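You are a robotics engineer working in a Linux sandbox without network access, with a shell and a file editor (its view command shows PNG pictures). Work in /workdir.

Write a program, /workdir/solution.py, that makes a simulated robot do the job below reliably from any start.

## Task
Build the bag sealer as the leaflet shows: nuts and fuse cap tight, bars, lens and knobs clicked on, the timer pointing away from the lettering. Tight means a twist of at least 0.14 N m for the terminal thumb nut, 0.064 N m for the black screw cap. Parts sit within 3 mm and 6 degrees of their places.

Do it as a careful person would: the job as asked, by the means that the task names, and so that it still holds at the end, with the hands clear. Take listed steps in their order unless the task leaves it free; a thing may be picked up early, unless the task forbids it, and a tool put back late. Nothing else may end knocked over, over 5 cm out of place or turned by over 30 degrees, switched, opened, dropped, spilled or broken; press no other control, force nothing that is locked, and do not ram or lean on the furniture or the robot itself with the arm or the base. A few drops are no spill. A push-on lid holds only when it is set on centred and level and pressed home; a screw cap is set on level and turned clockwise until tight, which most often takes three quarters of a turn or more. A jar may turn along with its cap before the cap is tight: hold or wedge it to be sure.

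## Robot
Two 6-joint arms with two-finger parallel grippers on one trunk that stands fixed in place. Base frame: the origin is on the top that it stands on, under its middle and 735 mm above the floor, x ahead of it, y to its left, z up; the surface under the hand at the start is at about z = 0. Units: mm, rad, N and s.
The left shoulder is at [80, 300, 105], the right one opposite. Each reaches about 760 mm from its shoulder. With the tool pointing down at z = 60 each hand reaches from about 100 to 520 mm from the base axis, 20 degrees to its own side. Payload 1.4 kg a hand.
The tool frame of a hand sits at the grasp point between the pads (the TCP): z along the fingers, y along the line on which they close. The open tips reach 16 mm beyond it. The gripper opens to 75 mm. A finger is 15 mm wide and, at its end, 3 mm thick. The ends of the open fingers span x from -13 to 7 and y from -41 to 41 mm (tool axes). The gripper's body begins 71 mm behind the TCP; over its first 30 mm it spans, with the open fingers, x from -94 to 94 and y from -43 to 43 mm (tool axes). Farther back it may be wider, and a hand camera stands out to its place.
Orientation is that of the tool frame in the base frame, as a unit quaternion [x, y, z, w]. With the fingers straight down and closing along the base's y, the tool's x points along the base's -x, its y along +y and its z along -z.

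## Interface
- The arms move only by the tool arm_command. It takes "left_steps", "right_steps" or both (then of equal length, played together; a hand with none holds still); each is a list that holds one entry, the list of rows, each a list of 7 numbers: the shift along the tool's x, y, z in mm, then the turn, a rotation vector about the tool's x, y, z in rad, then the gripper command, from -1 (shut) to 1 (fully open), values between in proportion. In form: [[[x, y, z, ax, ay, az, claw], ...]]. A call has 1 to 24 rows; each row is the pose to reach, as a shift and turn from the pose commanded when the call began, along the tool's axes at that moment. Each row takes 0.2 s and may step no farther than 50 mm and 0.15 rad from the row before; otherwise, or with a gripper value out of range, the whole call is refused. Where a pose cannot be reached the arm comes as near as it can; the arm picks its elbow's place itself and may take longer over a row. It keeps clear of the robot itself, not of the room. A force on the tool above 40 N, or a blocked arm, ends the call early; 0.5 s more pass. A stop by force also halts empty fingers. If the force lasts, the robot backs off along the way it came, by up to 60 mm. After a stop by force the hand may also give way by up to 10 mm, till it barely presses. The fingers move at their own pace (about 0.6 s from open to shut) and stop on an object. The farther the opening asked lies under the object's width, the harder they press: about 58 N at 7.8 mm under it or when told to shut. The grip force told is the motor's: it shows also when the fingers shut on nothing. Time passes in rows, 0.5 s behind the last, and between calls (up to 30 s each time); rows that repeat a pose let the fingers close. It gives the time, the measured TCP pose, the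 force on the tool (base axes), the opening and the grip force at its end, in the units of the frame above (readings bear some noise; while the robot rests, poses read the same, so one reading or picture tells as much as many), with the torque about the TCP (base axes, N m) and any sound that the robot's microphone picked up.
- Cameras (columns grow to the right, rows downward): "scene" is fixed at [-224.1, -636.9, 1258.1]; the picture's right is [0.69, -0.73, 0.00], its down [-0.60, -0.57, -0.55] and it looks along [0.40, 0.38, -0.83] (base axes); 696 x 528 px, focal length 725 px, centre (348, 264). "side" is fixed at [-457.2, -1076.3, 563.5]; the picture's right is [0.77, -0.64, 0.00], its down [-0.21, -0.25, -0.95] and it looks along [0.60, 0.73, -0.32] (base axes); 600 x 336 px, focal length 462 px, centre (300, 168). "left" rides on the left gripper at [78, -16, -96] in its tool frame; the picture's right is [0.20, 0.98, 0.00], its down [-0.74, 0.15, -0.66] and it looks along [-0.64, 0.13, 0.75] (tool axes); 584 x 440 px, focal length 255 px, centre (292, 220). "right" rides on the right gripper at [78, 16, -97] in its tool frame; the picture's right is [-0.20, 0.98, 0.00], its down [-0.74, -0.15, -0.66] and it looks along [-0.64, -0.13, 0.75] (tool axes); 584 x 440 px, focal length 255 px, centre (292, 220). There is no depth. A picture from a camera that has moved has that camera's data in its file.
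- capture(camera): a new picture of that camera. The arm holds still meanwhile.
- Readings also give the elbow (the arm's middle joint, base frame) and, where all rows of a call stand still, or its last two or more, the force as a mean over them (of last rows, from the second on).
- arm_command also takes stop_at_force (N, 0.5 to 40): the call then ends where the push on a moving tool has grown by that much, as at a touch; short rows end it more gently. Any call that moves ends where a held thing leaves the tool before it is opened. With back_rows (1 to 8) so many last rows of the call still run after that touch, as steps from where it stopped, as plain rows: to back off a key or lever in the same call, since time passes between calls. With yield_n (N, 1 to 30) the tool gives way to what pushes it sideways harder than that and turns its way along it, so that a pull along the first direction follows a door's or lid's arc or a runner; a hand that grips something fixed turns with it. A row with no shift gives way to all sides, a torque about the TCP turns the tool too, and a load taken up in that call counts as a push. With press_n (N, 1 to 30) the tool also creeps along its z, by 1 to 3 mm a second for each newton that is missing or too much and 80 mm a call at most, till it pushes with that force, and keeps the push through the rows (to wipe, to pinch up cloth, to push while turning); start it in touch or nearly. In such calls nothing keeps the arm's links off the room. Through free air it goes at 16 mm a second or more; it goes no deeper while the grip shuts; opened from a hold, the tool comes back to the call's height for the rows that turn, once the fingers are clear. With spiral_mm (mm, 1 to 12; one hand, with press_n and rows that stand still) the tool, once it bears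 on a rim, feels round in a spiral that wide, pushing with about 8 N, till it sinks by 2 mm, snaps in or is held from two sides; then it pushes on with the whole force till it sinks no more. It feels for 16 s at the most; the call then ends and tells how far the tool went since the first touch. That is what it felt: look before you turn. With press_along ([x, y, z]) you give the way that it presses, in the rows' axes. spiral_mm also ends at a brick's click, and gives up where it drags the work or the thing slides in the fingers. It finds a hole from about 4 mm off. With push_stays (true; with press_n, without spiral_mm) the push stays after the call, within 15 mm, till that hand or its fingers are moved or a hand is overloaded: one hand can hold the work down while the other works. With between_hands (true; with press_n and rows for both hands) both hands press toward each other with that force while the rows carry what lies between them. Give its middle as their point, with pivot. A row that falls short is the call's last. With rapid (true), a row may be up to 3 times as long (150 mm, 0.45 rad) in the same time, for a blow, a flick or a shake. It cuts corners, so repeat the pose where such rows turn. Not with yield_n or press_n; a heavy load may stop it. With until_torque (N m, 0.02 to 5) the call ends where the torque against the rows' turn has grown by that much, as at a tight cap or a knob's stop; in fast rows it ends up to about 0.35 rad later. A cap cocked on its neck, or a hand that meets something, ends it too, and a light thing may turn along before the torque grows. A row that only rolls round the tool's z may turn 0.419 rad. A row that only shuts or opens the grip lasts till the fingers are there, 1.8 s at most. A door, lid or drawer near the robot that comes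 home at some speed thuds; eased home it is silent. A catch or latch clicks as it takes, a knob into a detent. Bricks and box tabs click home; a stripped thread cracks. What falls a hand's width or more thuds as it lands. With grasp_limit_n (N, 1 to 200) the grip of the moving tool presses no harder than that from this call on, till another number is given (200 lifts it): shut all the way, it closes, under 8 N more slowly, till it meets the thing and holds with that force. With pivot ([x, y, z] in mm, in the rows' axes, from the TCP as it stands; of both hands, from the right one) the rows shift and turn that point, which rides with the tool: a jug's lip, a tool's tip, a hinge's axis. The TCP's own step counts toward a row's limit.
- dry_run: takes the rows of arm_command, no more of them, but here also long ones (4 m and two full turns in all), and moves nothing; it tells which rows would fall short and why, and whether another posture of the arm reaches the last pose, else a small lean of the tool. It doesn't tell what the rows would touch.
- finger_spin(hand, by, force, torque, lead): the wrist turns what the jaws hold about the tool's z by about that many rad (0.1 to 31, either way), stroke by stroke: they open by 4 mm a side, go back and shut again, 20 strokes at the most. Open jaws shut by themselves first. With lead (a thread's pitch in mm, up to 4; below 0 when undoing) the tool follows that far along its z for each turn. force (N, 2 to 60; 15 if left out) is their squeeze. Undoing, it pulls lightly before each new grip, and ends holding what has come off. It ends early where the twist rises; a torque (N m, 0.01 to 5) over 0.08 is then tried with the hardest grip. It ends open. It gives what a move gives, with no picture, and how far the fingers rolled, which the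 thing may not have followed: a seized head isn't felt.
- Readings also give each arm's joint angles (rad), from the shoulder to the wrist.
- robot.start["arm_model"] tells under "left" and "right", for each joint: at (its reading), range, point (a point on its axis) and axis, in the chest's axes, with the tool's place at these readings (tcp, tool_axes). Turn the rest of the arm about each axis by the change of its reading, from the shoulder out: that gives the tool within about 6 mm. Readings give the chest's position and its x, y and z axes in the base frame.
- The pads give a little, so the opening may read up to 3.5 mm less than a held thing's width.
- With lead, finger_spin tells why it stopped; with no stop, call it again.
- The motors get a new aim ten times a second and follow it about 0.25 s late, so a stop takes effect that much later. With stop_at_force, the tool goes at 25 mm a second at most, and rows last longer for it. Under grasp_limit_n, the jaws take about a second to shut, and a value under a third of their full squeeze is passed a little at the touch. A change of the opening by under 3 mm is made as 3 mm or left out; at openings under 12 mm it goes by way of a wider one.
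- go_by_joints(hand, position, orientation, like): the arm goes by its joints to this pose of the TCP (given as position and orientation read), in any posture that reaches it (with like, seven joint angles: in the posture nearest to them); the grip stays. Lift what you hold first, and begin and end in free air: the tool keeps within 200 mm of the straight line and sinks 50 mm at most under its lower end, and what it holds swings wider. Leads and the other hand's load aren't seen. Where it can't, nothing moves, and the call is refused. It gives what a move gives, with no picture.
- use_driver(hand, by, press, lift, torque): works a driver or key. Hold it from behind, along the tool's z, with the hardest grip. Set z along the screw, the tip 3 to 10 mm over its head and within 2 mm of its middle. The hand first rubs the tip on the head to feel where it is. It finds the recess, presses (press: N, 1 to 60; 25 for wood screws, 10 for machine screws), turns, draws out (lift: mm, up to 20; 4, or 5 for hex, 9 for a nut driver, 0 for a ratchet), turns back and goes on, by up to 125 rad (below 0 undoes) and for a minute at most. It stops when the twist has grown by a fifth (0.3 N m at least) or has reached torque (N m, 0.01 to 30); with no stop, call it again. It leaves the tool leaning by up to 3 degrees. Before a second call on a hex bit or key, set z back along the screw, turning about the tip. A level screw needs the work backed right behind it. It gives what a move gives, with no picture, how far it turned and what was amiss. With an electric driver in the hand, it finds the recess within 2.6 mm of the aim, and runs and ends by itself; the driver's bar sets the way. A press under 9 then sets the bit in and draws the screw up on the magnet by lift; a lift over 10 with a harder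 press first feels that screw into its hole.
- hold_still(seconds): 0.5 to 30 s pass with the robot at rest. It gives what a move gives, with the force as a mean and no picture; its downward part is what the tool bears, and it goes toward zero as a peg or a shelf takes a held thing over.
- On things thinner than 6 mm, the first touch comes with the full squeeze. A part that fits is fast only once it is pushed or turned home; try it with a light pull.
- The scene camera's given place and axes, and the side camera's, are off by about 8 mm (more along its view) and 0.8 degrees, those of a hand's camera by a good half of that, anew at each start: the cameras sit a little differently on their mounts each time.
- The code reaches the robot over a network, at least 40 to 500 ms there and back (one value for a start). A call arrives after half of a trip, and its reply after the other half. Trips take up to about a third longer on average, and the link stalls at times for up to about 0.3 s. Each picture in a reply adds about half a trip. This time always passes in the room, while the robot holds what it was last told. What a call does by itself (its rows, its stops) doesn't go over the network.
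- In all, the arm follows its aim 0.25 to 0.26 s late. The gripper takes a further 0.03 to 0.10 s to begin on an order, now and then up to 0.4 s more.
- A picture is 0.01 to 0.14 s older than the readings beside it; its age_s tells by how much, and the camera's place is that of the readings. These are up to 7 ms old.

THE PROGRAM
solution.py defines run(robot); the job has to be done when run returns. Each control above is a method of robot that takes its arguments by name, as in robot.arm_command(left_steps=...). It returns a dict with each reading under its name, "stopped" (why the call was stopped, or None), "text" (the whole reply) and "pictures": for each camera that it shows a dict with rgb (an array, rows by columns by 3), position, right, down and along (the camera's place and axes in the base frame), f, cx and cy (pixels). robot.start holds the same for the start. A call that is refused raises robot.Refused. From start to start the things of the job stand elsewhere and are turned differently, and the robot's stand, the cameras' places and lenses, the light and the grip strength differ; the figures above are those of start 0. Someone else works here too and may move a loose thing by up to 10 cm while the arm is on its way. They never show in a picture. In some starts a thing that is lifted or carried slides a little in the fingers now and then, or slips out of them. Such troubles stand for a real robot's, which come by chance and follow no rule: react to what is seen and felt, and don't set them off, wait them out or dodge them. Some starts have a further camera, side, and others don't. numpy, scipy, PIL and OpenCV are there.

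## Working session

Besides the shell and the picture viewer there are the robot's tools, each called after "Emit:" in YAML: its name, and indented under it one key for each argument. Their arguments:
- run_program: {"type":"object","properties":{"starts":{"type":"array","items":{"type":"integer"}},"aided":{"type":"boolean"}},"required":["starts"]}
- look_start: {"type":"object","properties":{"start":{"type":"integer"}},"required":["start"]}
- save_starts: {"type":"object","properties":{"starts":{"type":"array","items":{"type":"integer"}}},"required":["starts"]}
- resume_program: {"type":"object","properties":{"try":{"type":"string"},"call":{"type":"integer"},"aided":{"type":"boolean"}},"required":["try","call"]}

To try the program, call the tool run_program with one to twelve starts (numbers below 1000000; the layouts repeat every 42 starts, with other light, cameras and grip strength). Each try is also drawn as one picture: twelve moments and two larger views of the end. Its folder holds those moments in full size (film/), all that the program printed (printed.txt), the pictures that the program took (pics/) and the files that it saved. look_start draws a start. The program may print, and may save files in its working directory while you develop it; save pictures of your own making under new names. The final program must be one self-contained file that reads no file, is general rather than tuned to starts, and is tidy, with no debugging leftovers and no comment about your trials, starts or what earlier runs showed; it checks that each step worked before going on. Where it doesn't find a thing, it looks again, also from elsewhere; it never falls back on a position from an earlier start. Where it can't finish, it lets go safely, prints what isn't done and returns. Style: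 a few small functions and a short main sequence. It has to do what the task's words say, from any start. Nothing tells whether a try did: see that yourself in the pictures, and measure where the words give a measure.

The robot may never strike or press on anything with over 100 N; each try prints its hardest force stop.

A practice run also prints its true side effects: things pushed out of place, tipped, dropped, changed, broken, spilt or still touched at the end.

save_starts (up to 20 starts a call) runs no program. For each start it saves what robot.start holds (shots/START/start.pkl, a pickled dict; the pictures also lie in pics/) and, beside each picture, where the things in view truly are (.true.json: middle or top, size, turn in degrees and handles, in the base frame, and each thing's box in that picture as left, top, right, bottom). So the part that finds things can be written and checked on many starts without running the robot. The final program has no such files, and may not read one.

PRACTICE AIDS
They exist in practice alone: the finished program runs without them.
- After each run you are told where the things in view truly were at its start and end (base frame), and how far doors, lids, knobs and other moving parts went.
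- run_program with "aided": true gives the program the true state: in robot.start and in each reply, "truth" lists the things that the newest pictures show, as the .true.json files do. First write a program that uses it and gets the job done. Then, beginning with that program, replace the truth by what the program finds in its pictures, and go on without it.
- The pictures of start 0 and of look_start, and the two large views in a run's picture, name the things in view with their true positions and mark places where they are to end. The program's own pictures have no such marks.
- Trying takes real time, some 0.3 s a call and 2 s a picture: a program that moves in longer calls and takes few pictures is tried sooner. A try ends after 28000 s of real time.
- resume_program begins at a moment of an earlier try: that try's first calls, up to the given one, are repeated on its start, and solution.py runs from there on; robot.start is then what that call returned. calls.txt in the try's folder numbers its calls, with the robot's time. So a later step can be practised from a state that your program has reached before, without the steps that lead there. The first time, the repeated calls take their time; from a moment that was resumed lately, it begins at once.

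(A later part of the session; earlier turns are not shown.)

```bash
cd /workdir; cat src/h_cell.py src/i_find.py
```

```text
# ---------------------------------------------------------------- the work cell

SURVEY = [(0, 340, 175, 9, 0), (0, 430, 150, 13, 0), (25, 430, 150, 13, 0), (40, 340, 175, 9, 0), (15, 340, 175, 9, 0),
          (35, 230, 175, 5, 0), (30, 180, 165, 3, 100), (-10, 230, 175, 5, 0), (-30, 180, 165, 3, -100), (-55, 230, 175, 5, 0),
          (-70, 330, 175, 9, 0), (-45, 340, 175, 9, 0), (-30, 430, 150, 13, 0), (-15, 340, 175, 9, 0)]


def true_mount(given, views):
    """Where a camera sits on its hand, by how the open fingers show in its views."""
    shape, cov = fingers(75), doubt((2.5, 2.9, 6), 0.4, given)
    starts = [given @ at(*shift) @ inv(given) for shift in itertools.product((-4, 0, 4), (-4, 0, 4), (-8, 0, 8))]
    T = max((fit(shape, T, cov, views) for T in starts), key=lambda found: found.support).T
    for _ in range(2):
        T = fit(shape, T, cov / 16, views).T
    return inv(T) @ given


class Cell:
    """The two arms and all that is known to be on the table."""

    def __init__(self, robot):
        self.arms = [Arm(robot, side) for side in ("left", "right")]
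        self.arms[0].other, self.arms[1].other = self.arms[::-1]
        self.body, self.rest = Thing("body", body_shape()), Thing("rest", REST)
        self.parts = parts(self.body)
        self.trays = [Thing("tray", tray_shape(colour), outline=tray_outline(colour)) for colour in (BLUE, GREY)]
        self.obstacles = [Thing("mast", Shape([rod(55, 0, 110, BLACK, at(30, -20))]), np.eye(4))]
        self.views, self.surveys, self.known = [], 0, False

    def things(self, *but):
        return [thing for thing in (self.body, *self.trays, self.rest, *self.parts) if thing.T is not None and thing not in but]

    def scenery(self, *but):
        return [(thing.shape, thing.T) for thing in self.things(*but)]

    def ground(self, *but):
        return Ground(self.things(*but) + self.obstacles)

    def level(self, points):
        """The height of the table, the tray or the body's deck under each point."""
        within = lambda thing, *half: (abs(place(inv(thing.T), points)[..., :2]) < half).all(-1)
        return np.maximum(DECK * within(self.body, 175, 55), 6 * (within(self.trays[0], 103, 118) | within(self.trays[1], 103, 118)))

    def hover(self, part, T):
        """How high the lowest spot of a part in this pose is over that level."""
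        points = place(T, part.points)
        return points[:, 2].min() - self.level(points[points[:, 2] < points[:, 2].min() + 1].mean(0))

    def survey(self):
        """Looks over the table with each hand, each time from other places, and finds each camera's colour cast and place."""
        ground, shift, self.views = self.ground(), [8 * np.sin(2 * self.surveys), 0, 0, 0, 0], []
        self.surveys += 1
        for arm in self.arms:
            arm.anchor()
            self.travel(arm, posture(arm, *PARKED))
            arm.open(75)
        for arm in self.arms:
            views = []
            for stop in SURVEY:
                choices = posture(arm, *np.add(stop, shift)) + np.outer(np.arange(0, 0.6, 0.05), UP)
                self.travel(arm, choices[np.argmax(ground.clearance(arm.forward(choices), 75, 20) > 0)], ground)
                views.append(arm.look())
            self.travel(arm, posture(arm, *PARKED), ground)
            gain = TABLE / np.median([tone for view in views for tone in table_tone(view.rgb)], 0)
            arm.gain = arm.gain * gain
            for view in views:
                view.rgb *= gain
                view.T, view.near = arm.given, []
            if arm.mount is arm.given:
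                arm.mount = true_mount(arm.given, views[::4])
            for view in views:
                view.near = [(fingers(75, 0.7), inv(arm.mount))]
            self.views += views
        self.place_views()

    def place_views(self):
        for view in self.views:
            view.tool = moved(view.read, view.slopes @ view.arm.flaws)
            view.T = view.tool @ view.arm.mount

    def calibrate(self, marks, blurs):
        """Finds the flaws of both arms together with the places of some large things."""
        cov = block_diag(*[np.diag(FLAW_SIZE ** 2)] * 2, *[doubt((15, 15, 0.01), (0.001, 0.001, 4))] * len(marks))
        slots = np.split(np.eye(len(cov)), np.cumsum([len(FLAW_SIZE)] * 2 + [6] * len(marks))[:-1])
        for blur in blurs:
            sights = []
            for view, (mark, slot) in itertools.product(self.views, zip(marks, slots[2:])):
                if view.pixels(place(mark.T, mark.outline.points))[1].mean() > 0.2:
                    frame = inv(mark.T) @ view.tool
                    H = slot - adjoint(frame) @ view.slopes @ slots[self.arms.index(view.arm)]
                    sights.append(Sight(view, mark.outline, mark.T, [(m.outline, m.T) for m in marks if m is not mark], H, doubt(0.5, 0.2, frame)))
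            found = align(sights, cov, 400, blur, sum((FLAW_MEAN - arm.flaws) @ slot for arm, slot in zip(self.arms, slots)))
            for arm, slot in zip(self.arms, slots):
                arm.flaws = arm.flaws + slot @ found.step
            for mark, slot in zip(marks, slots[2:]):
                mark.T = moved(mark.T, slot @ found.step)
            self.place_views()
        log('calibrated', found.support)

    def travel(self, arm, goal, ground=None):
        """Goes to these joint angles, with the shoulder raised on the way as far as the things on the table ask."""
        ground, start = ground or self.ground(), arm.chain.solve(arm.aim)[0][0]
        load = place(arm.hold, arm.load.points) if arm.load else np.zeros((0, 3))
        arm.offset = np.eye(4)
        for margin, lifts in itertools.product((16, 6), sorted(itertools.product((0, 0.1, 0.2, 0.35, 0.5, 0.7), repeat=2), key=sum)):
            path = np.array([start, goal]) + np.outer(lifts, UP)
            if ground.clearance(arm.forward(np.linspace(*path, 40)), arm.gap, margin, load).min() > 0:
                return arm.follow([q for q, lift in zip(path, lifts) if lift] + [goal], 30 if arm.load else 45)
        raise Trouble(f"the {arm.side} arm has no free way")

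    def make_way(self, arm, tool):
        """Parks the other hand out of this one's way to a pose."""
        aside, parked = (posture(arm.other, *spot) for spot in (ASIDE, PARKED))
        choices = [aside] if abs(tool[1, 3] - arm.other.chain.points[0, 1]) < 170 else [aside, parked]
        if abs(choices - arm.other.q).max(1).min() > 0.1:
            self.travel(arm.other, choices[-1])

    def approach(self, arm, tool, least):
        """Goes to where the hand is safely above a pose, and gives that height."""
        self.make_way(arm, tool)
        ground, load = self.ground(), place(arm.hold, arm.load.points) if arm.load else np.zeros((0, 3))
        height = next((h for h in range(least, 140, 10) if ground.clearance(arm.forward(arm.raised(tool, h)), arm.gap, 10, load) > 4), 140)
        self.travel(arm, arm.raised(tool, height), ground)
        return height

    def locate(self, arm):
        """Takes a picture and corrects the hand's pose by how the body shows in it."""
        view, body, tool = arm.look(), self.body, arm.tool
        others = self.scenery(body) + ([(arm.load.shape, arm.held)] if arm.load else [])
        fits = []
        for size in itertools.takewhile(lambda _: not fits or fits[0].support < 0.6, (1.5, 5)):
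            fits.append(fit(body.shape, body.T, doubt(size, size / 3, inv(body.T) @ tool), [view], others, count=1500))
        found = fits[-1] if fits[-1].support > fits[0].support + 0.02 else fits[0]
        if found.support < 0.35:
            snap(view,[(body.shape,body.T)],'lost')
            raise Trouble("the body is not where it was")
        log('    locate',*('%.2f'%f.support for f in fits), twist(inv(tool) @ body.T @ inv(found.T) @ tool)*DEG)
        arm.offset = body.T @ inv(found.T) @ arm.offset
        view.T = arm.tool @ arm.mount
        return view

    def measure(self, arm, view):
        """Finds how the part sits in the fingers. The farther it seems to have slid in them, the better that has to show."""
        part, tool, pads = arm.load, arm.tool, pose(place(arm.taken, arm.grip.contact))
        if not arm.holds:
            raise Trouble(f"the {part.name} is not well in the fingers")

        def refit(hold, mm=1, degrees=2, across=1.0):
            cov = doubt((mm, 0.2 * across, mm if mm > 1 else part.sharp), (across, degrees, 0.7 * across), inv(hold) @ pads)
            found = fit(part.shape, tool @ hold, cov, [view], self.scenery())
            return found.support, inv(tool) @ found.T

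        (best, hold), taken = refit(arm.taken), arm.taken
        log('    measure %.2f'%best, twist(inv(pads)@hold@inv(taken)@pads)*DEG)
        for swing, mm, degrees in [(0, 4, 10)] + [(swing, 1, 2) for swing in (-5, 5, -10, 10) if not part.round]:
            support, slid = refit(refit(pads @ turn(Y, swing) @ inv(pads) @ taken, mm, degrees, 0.1)[1])
            slide = twist(inv(pads) @ slid @ inv(taken) @ pads)
            support -= 0.04 + 0.012 * norm(slide[:3]) + 0.2 * norm(slide[3:])
            if support > best:
                log('    SLID %.2f'%support, slide*DEG)
                best, hold, arm.taken = support, slid, slid
        arm.hold = inv(tool) @ pointed(part, tool @ hold, [view], 25)
        snap(view,[(part.shape,arm.held),(self.body.shape,self.body.T)],'m_'+part.name)


# ---------------------------------------------------------------- finding things

# the order of the search, and the height at which each part shows best from above; 0: by its glitter, not its colour
SEEK_AT = {"lever": 30, "insulator": 13, "strip": 13, "cover": 13, "bar": 13, "knob": 30, "pin": 13, "timer": 13,
           "cap": 13, "lens": 13, "nut": 13, "spring": 0, "fuse": 7}
CELL = 2
GRID = np.dstack(np.mgrid[40:680:CELL, -600:640:CELL]).astype(np.float32)


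def grown(mask, cells):
    return cv2.dilate(mask.astype(np.uint8), np.ones((2 * cells + 1,) * 2, np.uint8)) > 0


def mosaic(views, heights, things):
    """The table from above: the mean colour in which the views show each cell at its height."""
    points = np.dstack([GRID, heights + 0 * GRID[..., 0]])
    total, weights = np.zeros(points.shape, np.float32), np.zeros(points.shape[:2], np.float32)
    for view in views:
        uv, shown = view.pixels(points)
        hidden = np.zeros(shown[2::4, 2::4].shape, bool)
        hidden[shown[2::4, 2::4]] = view.cast(things, points[2::4, 2::4][shown[2::4, 2::4]])[0] < 0
        distance = norm(points - view.T[:3, 3], axis=2)
        weight = (shown & (distance < 520) & ~grown(hidden, 1).repeat(4, 0).repeat(4, 1)) * (300 / distance) ** 3
        total += weight[..., None] * view.colours(uv)
        weights += weight
    return np.where(weights[..., None] > 0, total / (weights[..., None] + 1e-9), TABLE).astype(np.float32)


def stencil(shape, T):
    """The colours of a shape from above, round the origin; -1 beside it."""
    reach = (abs(place(T, shape.points)[:, :2]).max(0) / CELL).astype(int) + 5
    cells = np.dstack([*np.mgrid[-reach[0]:reach[0] + 1, -reach[1]:reach[1] + 1] * CELL, np.zeros(2 * reach + 1)])
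    solid = shape.cast(place(inv(T), 1e4 * Z), place(inv(T), cells.reshape(-1, 3)))[1]
    return np.where(solid >= 0, shape.colours[solid], -1).reshape(cells.shape[:2])


def matches(shape, turns, evidence, count):
    """The places at which the evidence of each colour best fits the shape from above, each with the turns that suit it."""
    scores = []
    for T in turns:
        colours = stencil(shape, T)
        ring = grown(colours >= 0, 4) & ~grown(colours >= 0, 1)
        masks = [(colour, colours == colour) for colour in set(colours.flat) - {-1} if (colours == colour).sum() > 8]
        scores.append(np.mean([cv2.filter2D(evidence(colour), -1, mask / mask.sum() - ring / ring.sum()) for colour, mask in masks], 0))
    scores = np.array(scores)
    best = scores.max(0)
    for _ in range(count):
        i, j = np.unravel_index(best.argmax(), best.shape)
        near = scores[:, max(i - 1, 0):i + 2, max(j - 1, 0):j + 2].max((1, 2))
        yield best[i, j], [at(*GRID[i, j]) @ turns[k] for k in np.argsort(-near) if near[k] >= 0.8 * near.max() or k == 0]
        best[norm(GRID - GRID[i, j], axis=2) < 20] = -1


def find_block(cell, thing, colour, length, width, height):
    """Puts a large thing where a rectangle of its colour shows, facing as it did."""
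    evidence = likeness(mosaic(cell.views, height, [] if thing is cell.body else [(cell.body.shape, cell.body.T)]), colour)
    block = Shape([box((-length / 2, length / 2), (-width / 2, width / 2), (0, 1), colour)])
    score, (T, *_) = next(matches(block, turn(Z, np.arange(-180, 0, 3)), lambda _: evidence, 1))
    log(thing.name,'%.2f'%score,T[:2,3],'%.0f'%np.degrees(np.arctan2(T[1,0],T[0,0])))
    if score < 0.15:
        raise Trouble(f"the {thing.name} is not to be seen")
    thing.T = T if thing.T is None or T[:3, 0] @ thing.T[:3, 0] > 0 else T @ turn(Z, 180)


def find_furniture(cell):
    """Finds the body, the trays and the leaflet, and calibrates the arms on them."""
    body, bare = cell.body, not cell.parts[0].done
    find_block(cell, body, TEAL, 350, 110, DECK)
    if bare:
        turn_right_way(cell, body, doubt(12, 3))
    cell.calibrate([body], (25, 6))
    for tray, colour in zip(cell.trays, (BLUE, GREY)):
        find_block(cell, tray, colour, 210, 240, 8)
    cell.calibrate([body, *cell.trays], (12, 4))
    if bare:
        for tray in cell.trays:
            turn_right_way(cell, tray, doubt(0.5, 0.1))
    scenery = cell.scenery(*cell.parts)
    evidence = likeness(mosaic(cell.views, 2, scenery), WHITE) * (GRID[..., 0] > cell.trays[1].T[0, 3] + 60)
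    foot = Shape([box((0, 40), (-212, 212), (0, 1), WHITE)])
    T = next(matches(foot, turn(Z, np.arange(-20, 21, 4)), lambda _: evidence, 1))[1][0]
    found = fit(LEAFLET, T, doubt((12, 15, 0.01), (0.01, 0.5, 3)), facing(cell.views, T, scenery, 14), scenery, (0.5, 0.2), 200)
    log('leaflet %.2f'%found.support,T[:2,3],found.T[:2,3])
    cell.obstacles[1:] = [Thing("leaflet", LEAFLET, found.T)]


def turn_right_way(cell, thing, cov):
    views = facing(cell.views, at(0, 0, 110) @ thing.T, [], 6)
    fits = [fit(thing.shape, thing.T @ turn(Z, half), cov, views, slack=(0.5, 0.2) if cov[0, 0] < 1 else (5, 2), count=1500) for half in (0, 180)]
    log('  way',thing.name,['%.3f'%f.support for f in fits])
    if fits[1].support > fits[0].support:
        thing.T = thing.T @ turn(Z, 180)


def facing(views, T, things, count):
    """The nearest views that show a place."""
    point = T[:3, 3] + 6 * Z
    views = [view for view in views if view.pixels(point)[1] and view.cast(things, point[None])[0][0] > -8]
    return sorted(views, key=lambda view: norm(view.T[:3, 3] - point))[:count]


def sparkle(view):
    """A view that shows how much fine detail there is at each pixel."""
    blue, view = np.log(view.rgb[..., 2:].repeat(3, 2) + 15), copy.copy(view)
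    view.rgb = cv2.GaussianBlur(abs(blue - cv2.GaussianBlur(blue, (0, 0), 2)), (0, 0), 2)
    return view


def still_there(cell, part, views):
    """Whether the views show a part about where it was last seen."""
    views = [] if part.T is None else facing(views, part.T @ pose(part.middle), cell.scenery(part), 6)
    found = views and fit(part.shape, part.T, doubt(2, 3, pose(part.middle)), views, cell.scenery(part), (0.4, 0.15), 300)
    if found: log('    still',part.name,'%.2f'%found.support)
    part.T = found.T if found and found.support > part.sure else None
    return part.T is not None


def clues(cell, views):
    """A function that maps how well a colour shows at a height over the furniture; at height 0, how much glitter there is."""
    level, body = cell.level(np.dstack([GRID, GRID[..., 0]])), [(thing.shape, thing.T) for thing in (cell.body, cell.obstacles[-1])]
    backdrops = {WOOD: 1, TEAL: level > 6, BLACK: (GRID[..., 0] < 128) & (abs(abs(GRID[..., 1]) - 300) < 112),
                 **{colour: Ground([tray]).heights(GRID, 12) > 0 for colour, tray in zip((BLUE, GREY), cell.trays)}}
    layer = functools.cache(lambda height: mosaic(views, np.maximum(level - 6, 0) + height, body))

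    @functools.cache
    def evidence(height, colour):
        if not height:
            detail = mosaic([sparkle(view) for view in views], np.maximum(level - 6, 0) + 20, body)[..., 0]
            return np.minimum(detail / 0.15, 1) * (detail < 1)
        plain = [where * likeness(layer(height), tone) for tone, where in backdrops.items()]
        return (1 - np.max(plain, 0)) * likeness(layer(height), colour)

    return evidence


def guesses(cell, part, evidence):
    """Three rounds of rough poses for a part, a few for each spot: on free ground, among the other things, and at its seat."""
    ground, level, height = cell.ground(), cell.level(np.dstack([GRID, GRID[..., 0]])), SEEK_AT[part.name]
    free = Ground([cell.body]).heights(GRID, 4) <= np.maximum(level + 1, DECK - 5)
    free = free & (cell.ground(cell.body, cell.rest, *cell.trays).heights(GRID, 4) == 0)
    if height < 10:
        free = free * np.where(ground.heights(GRID, 12) > level + 2, 0.35, 1)
    twins = Ground([thing for thing in cell.things() if thing.name == part.name]).heights(GRID, 4) > 0
    spots = lambda mask: matches(part.outline, lying(part), lambda colour: np.float32(evidence(height, colour) * mask), 9)
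    perch = 0 if part.handled else part.perches[0]
    laid = lambda T: at(0, 0, perch - cell.hover(part, T)) @ T
    yield ([laid(T) for T in poses[:26]] for _, poses in spots(free))
    yield ([U for T in poses[:13] for U in (laid(T), ground.drop(part, T))] for _, poses in spots(~twins))
    yield [[part.goal @ at(0, 0, z) for z in (0, part.stop, part.depth)]] if part.base.T is not None else []


def search(cell, part, views, evidence):
    """Gives a part the best pose that the first fruitful round of guesses leads to."""
    best = -np.inf
    for rounds in guesses(cell, part, evidence):
        for poses in rounds:
            found = best_pose(cell, part, poses, views)
            merit = found.support - 0.1 * sum(norm(spot - place(found.T, part.middle)) < 15 for spot in part.missed)
            log('   ',part.name,'%.2f'%merit,len(poses),'%.2f'%found.support,place(found.T,part.middle),'%.0f'%angle(found.T[:3,2],Z))
            if found.support > part.sure and merit > best:
                best, part.T = merit, found.T
            if best > part.sure + 0.15:
                return
        if best > part.sure:
            return


def seek(cell, wanted, views):
    """Finds these parts in the views. Those that don't show are left without a pose."""
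    evidence = clues(cell, views)
    for part in sorted([part for part in wanted if not still_there(cell, part, views)], key=lambda part: list(SEEK_AT).index(part.name)):
        search(cell, part, views, evidence)
        if part.name == "lever" and cell.rest.T is None:
            cell.rest.T = part.T
    for part in wanted:
        if part.T is not None:
            settle_down(cell, part, facing(views, part.T @ pose(part.middle), cell.scenery(part), 6) or views[:1])


def lying(part):
    """The ways in which a part may lie, about the spot that shows best."""
    tilts = {"nut": (0, 35, 90, 180), "lever": (0, 90, -90, 180), "fuse": (90,)}.get(part.name, part.rests)
    if (part.rolls or part.name == "pin") and not part.handled:
        tilts = tilts[:1]
    spot, step = {"pin": (9 * Z, 15), "bar": (21 * Z, 6)}.get(part.name, (part.middle, 30 if part.round else 6))
    yaws = lambda tilt: range(0, 360 if tilt % 180 or part.name == "lever" else 1 if part.round else 180, step)
    return [turn(Z, yaw) @ turn(X, tilt) @ pose(-spot) for tilt in tilts for yaw in yaws(tilt)]


def best_pose(cell, part, poses, views):
    """Of some rough poses, the one that the pictures bear out best."""
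    scenery, middle = cell.scenery(part), pose(part.middle)
    views = facing(views, poses[0] @ middle, scenery, 6)
    if not views:
        return Fit(None, 0.0, T=poses[0])
    cov = doubt((2.5, 2.5, 2) if part.round else (8, 2.5, 2.5), (10, 10, 0.01) if part.round else (4, 1.5, 4), middle)

    def judged(T, cov, views, count):
        found = fit(part.shape, T, cov, views, scenery, (0.4, 0.15), count)
        found.support -= 0.03 * (max(-5 - cell.hover(part, found.T), 0) + (abs(angle(found.T[:3, 2], Z) - part.rests[0]) > 20))
        return found

    fits = sorted((judged(T, cov, views[:4], 80 if part.round else 200) for T in poses), key=lambda found: -found.support)
    return max((judged(found.T, cov / 2, views, 300) for found in fits[:3]), key=lambda found: found.support)


def settle_down(cell, part, views):
    """Tells which way a part points, and lays it exactly on what is under it unless it leans."""
    turn_round(part, views)
    T, centre = laid_flat(cell, part, part.T), place(part.T, part.middle)
    free, flat = (fit(part.shape, U, doubt(*size, inv(U) @ pose(centre)), views, cell.scenery(part), (1.0, 0.3), 300)
                  for U, size in ((part.T, (1, 1)), (T, ((2, 2, 0.01), (0.01, 0.01, 1)))))
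    lean, shift = angle(T[2, :3], part.T[2, :3]), norm(place(T, part.middle) - centre)
    part.steady = shift < 6 and lean < 22 and flat.support > free.support - (0.2 if lean < 3 else 0.07 if part.name != "pin" else 0.02)
    log('      down',part.name,part.steady,'%.1f %.1f  %.2f %.2f'%(angle(T[2, :3], part.T[2, :3]),norm(T[:3, 3] - part.T[:3, 3]),free.support,flat.support))
    part.T = pointed(part, flat.T if part.steady else free.T, views)


def laid_flat(cell, part, T):
    """The nearest pose in which a part rests on what is under it."""
    side, centre = unit(T[2, :3] * [part.round, 1, 0] + 1e-6 * Y), place(T, part.middle)
    up = T[:3, :3] @ max((np.sin(tilt) * side + np.cos(tilt) * Z for tilt in rad(part.rests)), key=lambda up: up @ T[2, :3])
    T = pose(centre, unit(np.cross(up, Z)) * rad(angle(up, Z))) @ pose(-centre) @ T
    return at(0, 0, min(np.subtract(part.perches, cell.hover(part, T)), key=abs)) @ T


def landed(cell, part, T):
    """Where a part comes to rest that is let go aslant: it tips over its lowest edge."""
    flat, heights = laid_flat(cell, part, T), place(T, part.points)[:, 2]
    edge = part.points[heights < heights.min() + 0.5].mean(0)
    return laid_flat(cell, part, pose(place(T, edge) - place(flat, edge)) @ flat)


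def shade(views, T, points, normal):
    """The mean log brightness of some points of a face, over the views that it faces."""
    points, normal = place(T, points), T[:3, :3] @ normal
    weights = np.array([max(0, unit(view.T[:3, 3] - points[0]) @ normal - 0.25) / norm(view.T[:3, 3] - points[0]) ** 2 for view in views])
    return weights @ [np.log(view.colours(view.pixels(points)[0][None])[..., 0].mean() + 5) for view in views] / (weights.sum() + 1e-7)


def pointed(part, T, views, span=180):
    """The pose turned so that the timer's pointer lies along the dark line on its top. Other parts have none."""
    if part.name != "timer":
        return T
    turns, scores = T @ turn(Z, np.arange(-span, span)), np.zeros(2 * span)
    points = place(turns, [(x, y, 18) for x in np.arange(-4, 4.1, 0.25) for y in np.arange(3, 11.1)])
    for view in views:
        light = np.log(view.colours(view.pixels(points)[0])[..., 0] + 5).reshape(-1, 33, 9)
        line = np.clip(np.minimum(light[:, :-16], light[:, 16:]) - light[:, 8:-8], 0, None) ** 0.5
        scores += line.mean(2).max(1) * max(0, unit(view.T[:3, 3] - T[:3, 3]) @ T[:3, 2] - 0.2)
    return turns[sum(np.roll(scores, k) for k in range(-3, 4)).argmax()]


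def turn_round(part, views):
    """Turns the pose of a part with a bore end over end if the dark middle shows at the other end. True if it does so."""
    if part.name not in RIMS:
        return False
    ring = RIMS[part.name] * turn(Z, np.arange(0, 360, 30))[:, :3, 0]
    poses = part.T, part.T @ pose(2 * part.middle) @ turn(X, 180)
    rims, middles = (np.array([shade(views, T, size * ring, -Z) for T in poses]) for size in (1, 0.35))
    dark = (rims - middles - 0.15) * (rims > 0)
    log('      bore',part.name,dark*100)
    part.T = poses[int(dark[1] > dark[0] + 0.05)]
    return part.T is poses[1]
```

```bash
cd /workdir; cat src/j_move.py src/k_main.py; cat src/x_log.py
```

```text
# ---------------------------------------------------------------- taking a part and laying it down

def clamped(part, grip, hold):
    """How a part that lies between the open fingers will sit once they have shut on it."""
    rolls = part.round and abs(grip.tool[2, 1]) < 0.5
    axis, contact = hold[:3, :3] @ (Z if rolls else grip.tool[:3, 1]), place(hold, grip.contact)
    return pose(contact * [1, 0, 1], np.cross(axis, unit(axis * [1, 0, 1]) if rolls else Y)) @ pose(-contact) @ hold


def reach_for(cell, arm, part, grip):
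    """Comes down round a part step by step, looking at it after each. False if it proves to lie the other way round."""
    known, views, lean = part.T, [], 0.5 if part.steady else 4
    arm.open(cell.ground(part).opening(known @ grip.tool, grip.width))
    top = cell.approach(arm, known @ grip.tool, 40)
    cov = doubt((3, 3, 2 * part.sharp), (lean, lean, 4 if part.round else 1.5), inv(known) @ pose(place(known, part.middle)))
    if part.round:
        cov[5] = cov[:, 5] = 0
    for height in [*range(top, 30, -25), 14, 0]:
        goal = arm.raised(part.T @ grip.tool, height)
        arm.creep(goal)
        if height < 30:
            arm.settle(arm.forward(goal), place(inv(grip.tool), part.ends(0) / 3 + grip.contact), 1.2)
        views.append(arm.look())
        found = fit(part.shape, known, cov, views, cell.scenery(part), (0.3, 0.1), 300)
        part.T = pointed(part, moved(known, found.steps[-1]), views[-1:], 30)
        log('    see h%d'%height,np.array(found.supports)*100, twist(inv(known)@part.T)*DEG, 'miss', twist(inv(arm.tool)@part.T@grip.tool)*DEG)
        snap(views[-1],[(part.shape,part.T)],'p_'+part.name)
        if found.supports[-1] < 0.6 * part.sure:
            raise Trouble(f"the {part.name} is not where it was")
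        if height == 14 and turn_round(part, views):
            arm.creep(arm.raised(arm.tool, 30))
            return False
    return True


def pick(cell, arm, part, grip):
    """Grips the part that lies between the fingers, lifts it and looks how it sits."""
    arm.hold = arm.taken = clamped(part, grip, inv(arm.tool) @ part.T)
    arm.grip, arm.source = grip, part.T
    if norm(place(arm.hold, grip.contact) - place(inv(grip.tool), grip.contact)) > 6:
        raise Trouble(f"the fingers did not get round the {part.name}")
    arm.shut(part.squeeze)
    log('  gap', arm.gap, 'width', grip.width, arm.reply[arm.side+'_grasp_force'])
    if not arm.holds:
        arm.open(grip.width + 10)
        raise Trouble(f"the fingers did not shut on the {part.name} alone")
    arm.load, part.T, part.handled = part, None, True
    if within(arm, part.depth):
        draw_out(arm)
    arm.creep(arm.raised(arm.tool, 25))
    cell.measure(arm, arm.look())


def release(cell, arm):
    """Opens the fingers and takes them away: upward, or backward where one of them lies under the part."""
    part, tool = arm.load, arm.tool
    part.T, part.steady, arm.load = arm.held, False, None
    arm.open(min(cell.ground(part).opening(tool, arm.grip.width), arm.grip.width + 12))
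    under = abs(tool[2, 1])
    arm.creep(arm.raised(tool @ at(0, 0, -8 - 25 * under), 20 * (1 - under)))


def set_down(cell, arm, T):
    """Lays the held part down in about this pose, which may be a little aslant, and lets it go."""
    part, tool = arm.load, T @ inv(arm.hold)
    if np.isinf(effort(arm, tool[None], cell.ground(), arm.grip.width)):
        tool = T @ arm.grip.tool
    floor = place(landed(cell, part, T), part.points)[:, 2].min()
    top = cell.approach(arm, tool, 25)
    cell.measure(arm, arm.look())
    tool = at(0, 0, floor - place(tool @ arm.hold, part.points)[:, 2].min()) @ tool
    tool = at(0, 0, max(0, -1 - cell.ground().clearance(tool, arm.gap + 6, 1))) @ tool
    for height in (*range(top, 10, -20), 3, -2):
        arm.creep(arm.raised(tool, height), 3)
    release(cell, arm)
    part.T = landed(cell, part, part.T)


# ---------------------------------------------------------------- putting a part in its place

# where to try a part, in mm from its seat: along the camera's view, where a picture tells least, and across it
PECKS = np.array([(0, 0), (0.9, 0.4), (0, -0.4), (1.8, 0), (-0.9, 0), (0, 0.9), (0, -0.9), (-1.8, 0)])


def heights(arm, seat):
    """How far the ends of the held part still are from a seat, along the way in."""
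    return place(inv(seat) @ arm.held, arm.load.ends(0))[:, 2]


def within(arm, height):
    """Whether the held part is on its way in, at less than this height over its seat."""
    ends = arm.load.ends(0)
    misses = place(inv(arm.load.goal) @ arm.held @ arm.load.symmetries, ends) - ends
    return ((norm(misses[..., :2] * arm.load.care, axis=2) < 5.5) & (misses[..., 2] > -3.5) & (misses[..., 2] < height)).all(1).any()


def way_in(arm, entry):
    """The turn, for each mm, of the one joint that moves the part's tip most nearly along its way in; and a frame with z along that move."""
    _, axes, points = arm.chain.links(arm.joints(entry @ inv(arm.hold)))
    moves = np.cross(axes, place(entry, arm.load.tip * Z) - points) @ entry[:3, :3]
    k = 1 if entry[2, 2] > 0.9 else abs(unit(moves)[:5, 2]).argmax()
    return np.eye(6)[k] / moves[k, 2], entry @ pose(turn=np.cross(Z, unit(moves[k] / moves[k, 2])))


def before(arm, entry, distance):
    """The joint angles that hold the part this far before its entry: the last 8 mm on the arc of one joint, the rest above."""
    q = arm.joints(entry @ inv(arm.hold)) + min(distance, 8) * way_in(arm, entry)[0]
    return arm.raised(arm.forward(q), max(distance - 8, 0))


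def take_bearings(cell, arm):
    """Looks where the hand is, how the part sits in it, and how the thing stands that is to take the part."""
    view, base = cell.locate(arm), arm.load.base
    cell.measure(arm, view)
    if base is not cell.body:
        others = cell.scenery(base) + [(arm.load.shape, arm.held)]
        base.T = fit(base.shape, base.T, doubt((0.5, 0.5, 0.3), (0.7, 1, 0.4)), [view], others, count=800).T
        log('    base',twist(inv(base.goal)@base.T)*DEG)


def line_up(cell, arm, spot, care):
    """Brings the part to 5 mm before a spot over its seat, till the picture shows it there; care weighs the miss in x and y."""
    part = arm.load
    for _ in range(5):
        take_bearings(cell, arm)
        entry = part.goal @ pose(spot)
        goal, points = arm.forward(before(arm, entry, 5)), place(arm.hold, part.ends(part.tip))
        frame = way_in(arm, entry)[1][:3, :3] * [*care, 1]
        miss = (place(goal, points) - place(arm.tool, points)) @ frame
        log('  miss', miss.ravel(), 'tilt %.1f'%angle(goal[:3,2],arm.tool[:3,2]), 't', arm.reply['t'])
        if norm(miss[:, :2], axis=1).max() < 0.55 and abs(miss[:, 2]).max() < 2.8:
            return
        arm.settle(goal, points, 0.4, frame)


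def enter(arm, entry):
    """Moves the part 3 mm past an entry by one joint alone, so that friction keeps the other joints where they are."""
    rate, length = -way_in(arm, entry)[0], heights(arm, entry).mean() + 3
    aim, q = arm.chain.solve(np.array([arm.aim, arm.read]))[0]
    steps = np.outer(np.minimum(np.arange(2, max(length, 0) + 4, 2), length), rate)
    arm.play(np.where(rate != 0, q + arm.lead(q, np.sign(rate)) + steps, aim))


def wiggle(arm, force):
    """Pushes lightly and rocks the wrist round, to free a part that has caught."""
    push, around = arm.strain(force), np.arange(16) * np.pi / 4
    rocking = np.outer(np.cos(around), [0, 0, 0, 1, 0, 0]) + np.outer(np.sin(around), [0, 0, 0, 0, 1, 1])
    arm.bear(np.vstack([push + rocking * (arm.lead(arm.q, np.ones(6)) + 0.008), push, push]))


def slide_in(arm, seat):
    """Feeds the part toward its seat, to its stop or till it will go no farther."""
    part, least, stalls = arm.load, np.inf, 0
    while (left := heights(arm, seat).mean() - part.stop) > 0.8:
        step = min(left + 2, 6)
        stalls = 0 if left < least - 0.3 * step else stalls + 1
        if stalls and (left < 2.5 or stalls > 2 or part.hinged):
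            return
        if stalls:
            wiggle(arm, -seat[:3, 2] * (4 * stalls if part.push else 4))
            state(arm,seat,'  wiggled')
        least, left = min(least, left), heights(arm, seat).mean() - part.stop
        arm.creep(arm.joints(seat @ at(0, 0, part.stop + max(left - step, -2)) @ inv(arm.hold)), 2.5)
        state(arm,seat,'  slid')


def insert(cell, arm):
    """Brings the held part before its seat, slides it in and pushes it home; where it catches, draws back and aims anew."""
    part, entry = arm.load, arm.load.goal @ at(0, 0, arm.load.depth)
    top = cell.approach(arm, arm.forward(before(arm, entry, 8)), 20)
    take_bearings(cell, arm)
    for distance in (*range(top + 8, 15, -20), 6):
        arm.creep(before(arm, entry, distance))
    away, pushes = unit(-(inv(arm.hold) @ arm.mount)[:3, 3] * [1, 1, 0]), 0
    for offset in PECKS @ [away, np.cross(Z, away)]:
        line_up(cell, arm, offset + part.depth * Z, part.care)
        seat, arm.sounds = part.goal @ pose(offset), ""
        state(arm,seat,'  lined')
        enter(arm, seat @ at(0, 0, part.depth))
        state(arm,seat,'  entered')
        slide_in(arm, seat)
        take_bearings(cell, arm)
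        state(arm,part.goal,'  looked')
        truth_log(cell,arm,part)
        if arm.clicked or within(arm, part.guided):
            if bed(cell, arm) if part.hinged else push_home(arm):
                return
            pushes += 1
        draw_out(arm)
        if pushes > 2 or angle(arm.hold[:3, 2], arm.grip.tool[2, :3]) > 8:
            break
    if part.name == "pin":
        lever = next(other for other in cell.parts if other.hinged)
        lever.done, lever.suspect = False, True
    raise Trouble(f"the {part.name} does not go in")


def bed(cell, arm):
    """Lowers the lever's hub into its saddle and works it to the bottom, to which it does not slide by itself. True if it lies there."""
    part = arm.load
    arm.creep(before(arm, part.goal, 7))
    line_up(cell, arm, Z, (1, 0.3))
    state(arm,part.goal,'  over bed')
    enter(arm, part.goal @ pose(Z))
    state(arm,part.goal,'  entered bed')
    truth_log(cell,arm,part)
    for shift in (-5, 5, 0):
        arm.creep(arm.joints(part.goal @ at(shift, 0, -4) @ inv(arm.hold)), 2.5)
        state(arm,part.goal,'  rocked')
        truth_log(cell,arm,part)
    arm.relax()
    take_bearings(cell, arm)
    state(arm,part.goal,'  bedded')
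    truth_log(cell,arm,part)
    return within(arm, 4)


def draw_out(arm):
    """Takes the held part back along its way in, to before its entry."""
    part, tool, now = arm.load, arm.tool, heights(arm, arm.load.goal).mean()
    for height in np.r_[now + 12:part.depth:12, part.depth + 7]:
        arm.creep(arm.joints(pose((height - now) * part.goal[:3, 2]) @ tool))


def push_home(arm):
    """Pushes the part harder and harder, till a step past its click or with the most that it needs. False if it does not stay clicked."""
    way, forces = -arm.held[:3, 2], range(10, arm.load.push + 1, 4)
    try:
        for force in forces:
            last = arm.clicked or force == forces[-1]
            arm.press(force * way)
            state(arm,arm.load.goal,'  push %d'%force)
            if last:
                arm.relax()
                state(arm,arm.load.goal,'  relaxed')
                if arm.clicked:
                    break
    except Trouble:
        arm.relax()
    return arm.clicked or not arm.load.clicks


def inspect(cell, arm, part, height):
    """Looks where a part lies that has been let go and should be this high over its seat."""
    view, frame = cell.locate(arm), pose(part.middle)
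    exact, loose = (fit(part.shape, T, doubt(mm, degrees, frame), [view], cell.scenery(part), count=500)
                    for T, mm, degrees in ((part.goal @ at(0, 0, height), (0.7, 0.7, 0.4), 1), (part.T, (2.5, 2.5, 2), 3)))
    found, least = (loose, 0.48) if loose.support > exact.support + 0.06 else (exact, 0.33)
    part.T = found.T
    log('  inspect %.2f %.2f'%(exact.support,loose.support),twist(inv(part.goal)@exact.T)*DEG,twist(inv(part.goal)@loose.T)*DEG)
    snap(view,[(part.shape,part.T)],'r_'+part.name)
    truth_log(cell,arm,part)
    if found.support < least:
        part.forget()
        raise Trouble(f"the {part.name} is not where it was let go")


def in_place(part, height):
    """Whether a part is seen to lie at its seat, or no more than this high over it."""
    ends, slack = (part.ends(0), 1.8) if part.name == "pin" else (part.ends(part.middle[2]), 1)
    for T in inv(part.goal) @ part.T @ part.symmetries:
        miss = place(T, ends) - ends
        if angle(T[:3, 2], Z) < 8 * slack and norm(miss[:, :2], axis=1).max() < 2.4 * slack and miss[:, 2].mean() < height + 2.4:
            return True
    return False


# ---------------------------------------------------------------- screwing

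IDLE_TWIST = 0.11  # N m that the joints' friction may add to the reading


def stroke(arm, part, path):
    """Grips the part, turns it along a path and opens. True if it resists with more twist than it needs, or the grip slips on it."""
    arm.shut(part.squeeze)
    if not arm.holds:
        raise Trouble(f"the fingers did not shut on the {part.name} alone")
    try:
        arm.trace(path + arm.strain(-2 * Z))
        tight = arm.reply[arm.side + "_wrist_torque"][2] > part.twist + IDLE_TWIST
    except Trouble as trouble:
        if "left the tool" not in str(trouble):
            raise
        tight = True
    r=arm.reply; log('  stroke',tight,'gap',arm.gap,r[arm.side+'_grasp_force'],'torque',r[arm.side+'_wrist_torque'],'F',r[arm.side+'_wrist_force'],'lag',arm.lag*1000,'t',r['t'])
    arm.open(arm.grip.width + 12)
    return tight


def tighten(cell, part):
    """Turns a nut or cap clockwise, stroke by stroke, down its thread and on till it has three times been felt to be tight."""
    arm, grip, tools = best_stroke(cell, part)
    log('stroke',arm.side,len(tools)*7.5,'lean %.0f'%angle(tools[0,:3,2],-Z))
    arm.open(grip.width + 12)
    top = cell.approach(arm, tools[0], 25)
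    cell.locate(arm)
    for height in (*range(top, 10, -20), 0):
        arm.creep(arm.raised(tools[0], height))
    cell.locate(arm)
    path, tight, arm.grip = arm.solve(tools)[0], 0, grip
    for _ in range(11 * 48 // len(tools)):
        arm.settle(tools[0], place(inv(grip.tool), [grip.contact]), 1.5)
        part.thread -= (len(tools) - 1) / 48
        tight += stroke(arm, part, path) and part.thread < 0
        if tight == 3:
            break
        arm.trace(path[abs(path - arm.q).max(1).argmin() + 1::-1])
    arm.creep(arm.raised(arm.tool, 25))
    inspect(cell, arm, part, 0)
    if tight < 3 or not in_place(part, 0):
        raise Trouble(f"the {part.name} does not come tight")


# ---------------------------------------------------------------- the job

def look_round(cell):
    """Finds the furniture and all parts that are not yet mounted."""
    cell.survey()
    find_furniture(cell)
    for part in cell.parts:
        if part.done:
            part.T = part.goal
        elif part.name == "fuse" and part.T is None:
            part.T = cell.trays[1].T @ SOCKET @ at(0, 0, 6)
    seek(cell, [part for part in cell.parts if not part.done], cell.views)
    cell.known = True
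    dev_report(cell)


def let_go(cell):
    """Puts back what a hand still holds, and lifts both hands."""
    for arm in cell.arms:
        with contextlib.suppress(Trouble):
            if arm.load and norm((arm.held - arm.load.goal)[:3, 3]) < arm.load.depth + 4:
                draw_out(arm)
        with contextlib.suppress(Trouble):
            if arm.load and arm.holds:
                set_down(cell, arm, arm.source)
        with contextlib.suppress(Trouble):
            if arm.claw < -0.99:
                if arm.load:
                    arm.load.T, arm.load = cell.ground().drop(arm.load, arm.held), None
                arm.open(arm.gap + 12)
            arm.creep(arm.raised(arm.tool, 30))


def move(cell, part):
    """One move of a part: into its place, or to where it can be gripped better."""
    try:
        arm, grip, part.T, goal, final = checked_plan(cell, part)
        part.shun(arm, grip)
        if not reach_for(cell, arm, part, grip):
            return
    except Trouble:
        part.forget()
        raise
    pick(cell, arm, part, grip)
    if not final:
        set_down(cell, arm, goal)
        truth_log(cell,arm,part)
        return
    part.seat = inv(part.base.T) @ goal
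    insert(cell, arm)
    try:
        release(cell, arm)
    finally:
        part.done, part.suspect = part.clicks and arm.clicked, False
    truth_log(cell,arm,part)
    if not part.clicks:
        inspect(cell, arm, part, part.loose)


def advance(cell, part):
    """Takes a part one step nearer to being mounted."""
    if part.T is None:
        raise Trouble(f"the {part.name} is not to be seen")
    if part.clicks or part.suspect or not in_place(part, part.loose):
        return move(cell, part)
    if part.twist:
        tighten(cell, part)
    part.done = True


def build(cell):
    """Mounts the parts in their order; after any trouble, looks round anew and goes on from what is there."""
    while part := next((part for part in cell.parts if not part.done), None):
        if not part.tries: log('==',part.name,'t',max(a.reply['t'] for a in cell.arms),'cpu %.0f'%time.process_time())
        dev_cap(cell)
        part.tries += 1
        if part.tries > 18:
            raise Trouble(f"the {part.name} could not be mounted")
        try:
            if not cell.known or part.T is None:
                look_round(cell)
            advance(cell, part)
        except Trouble as trouble:
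            log('TROUBLE',trouble)
            let_go(cell)
            cell.known = False
        if part.done:
            part.T = part.goal


def run(robot):
    watch(robot)
    cell = Cell(robot)
    try:
        build(cell)
    except (Trouble, robot.Refused) as trouble:
        print(f"Stopped, as {trouble}. Not done:", ", ".join(part.name for part in cell.parts if not part.done))
        let_go(cell)
    for arm in cell.arms:
        with contextlib.suppress(Trouble):
            cell.travel(arm, posture(arm, *PARKED))
    log('end t',max(a.reply['t'] for a in cell.arms),'cpu',time.process_time())
import pickle,time,re,traceback
LOG=open('log.txt','w')
np.set_printoptions(suppress=True,linewidth=200,precision=1)
def log(*a): print(*a,file=LOG,flush=True)
DEG=np.r_[1,1,1,57.3,57.3,57.3]
SNAPS=[0]
def snap(view,items,name):
    SNAPS[0]+=1
    pickle.dump(dict(rgb=cv2.imencode('.jpg',np.clip(view.rgb,0,255).astype(np.uint8)[...,::-1],[1,95])[1],T=view.T,items=[([k for k,s in SHAPES.items() if s is sh] or ['body'])[0:1]+[T] for sh,T in items],gap=view.arm.gap,mount=view.arm.mount),open('s%03d_%s.pkl'%(SNAPS[0],name),'wb'))
def sound(arm):
    return ' | '.join(l for l in arm.reply['text'].split('\n') if l and not re.match(r'(t:|stops so far|left_|right_|chest|(left|right) joints allow)',l))
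def heard(arm):
    if sound(arm) and arm.reply['t']>0: log('      >>',sound(arm)[:200],[k for k in arm.reply if not re.match(r'(t$|left|right|chest|stopped|text|pictures|truth)',k)])
def state(arm,seat,tag):
    D=inv(seat)@arm.held
    log(tag,D[:3,3],'tilt %.1f'%angle(D[:3,2],Z),'' if len(arm.load.symmetries)>2 else 'yaw %.1f'%np.degrees(np.arctan2(D[1,0],D[0,0])),'F',np.array(arm.reply[arm.side+'_wrist_force'])@seat[:3,:3],'gap',arm.gap)
def truth_log(cell,arm,part): pass
CREEP=open('creep.txt','w')
def crept(arm,start,change):
    print(arm.side,arm.load.name if arm.load else '-',*('%.4f'%v for v in np.r_[start,change,arm.chain.solve(arm.read)[0][0]-start-change,arm.lead(start+change,np.ones(6))]),file=CREEP,flush=True)
def dev_cap(cell):
    if max(a.reply['t'] for a in cell.arms)>4200 or max(p.tries for p in cell.parts)>9: raise Trouble('DEV CAP')
```

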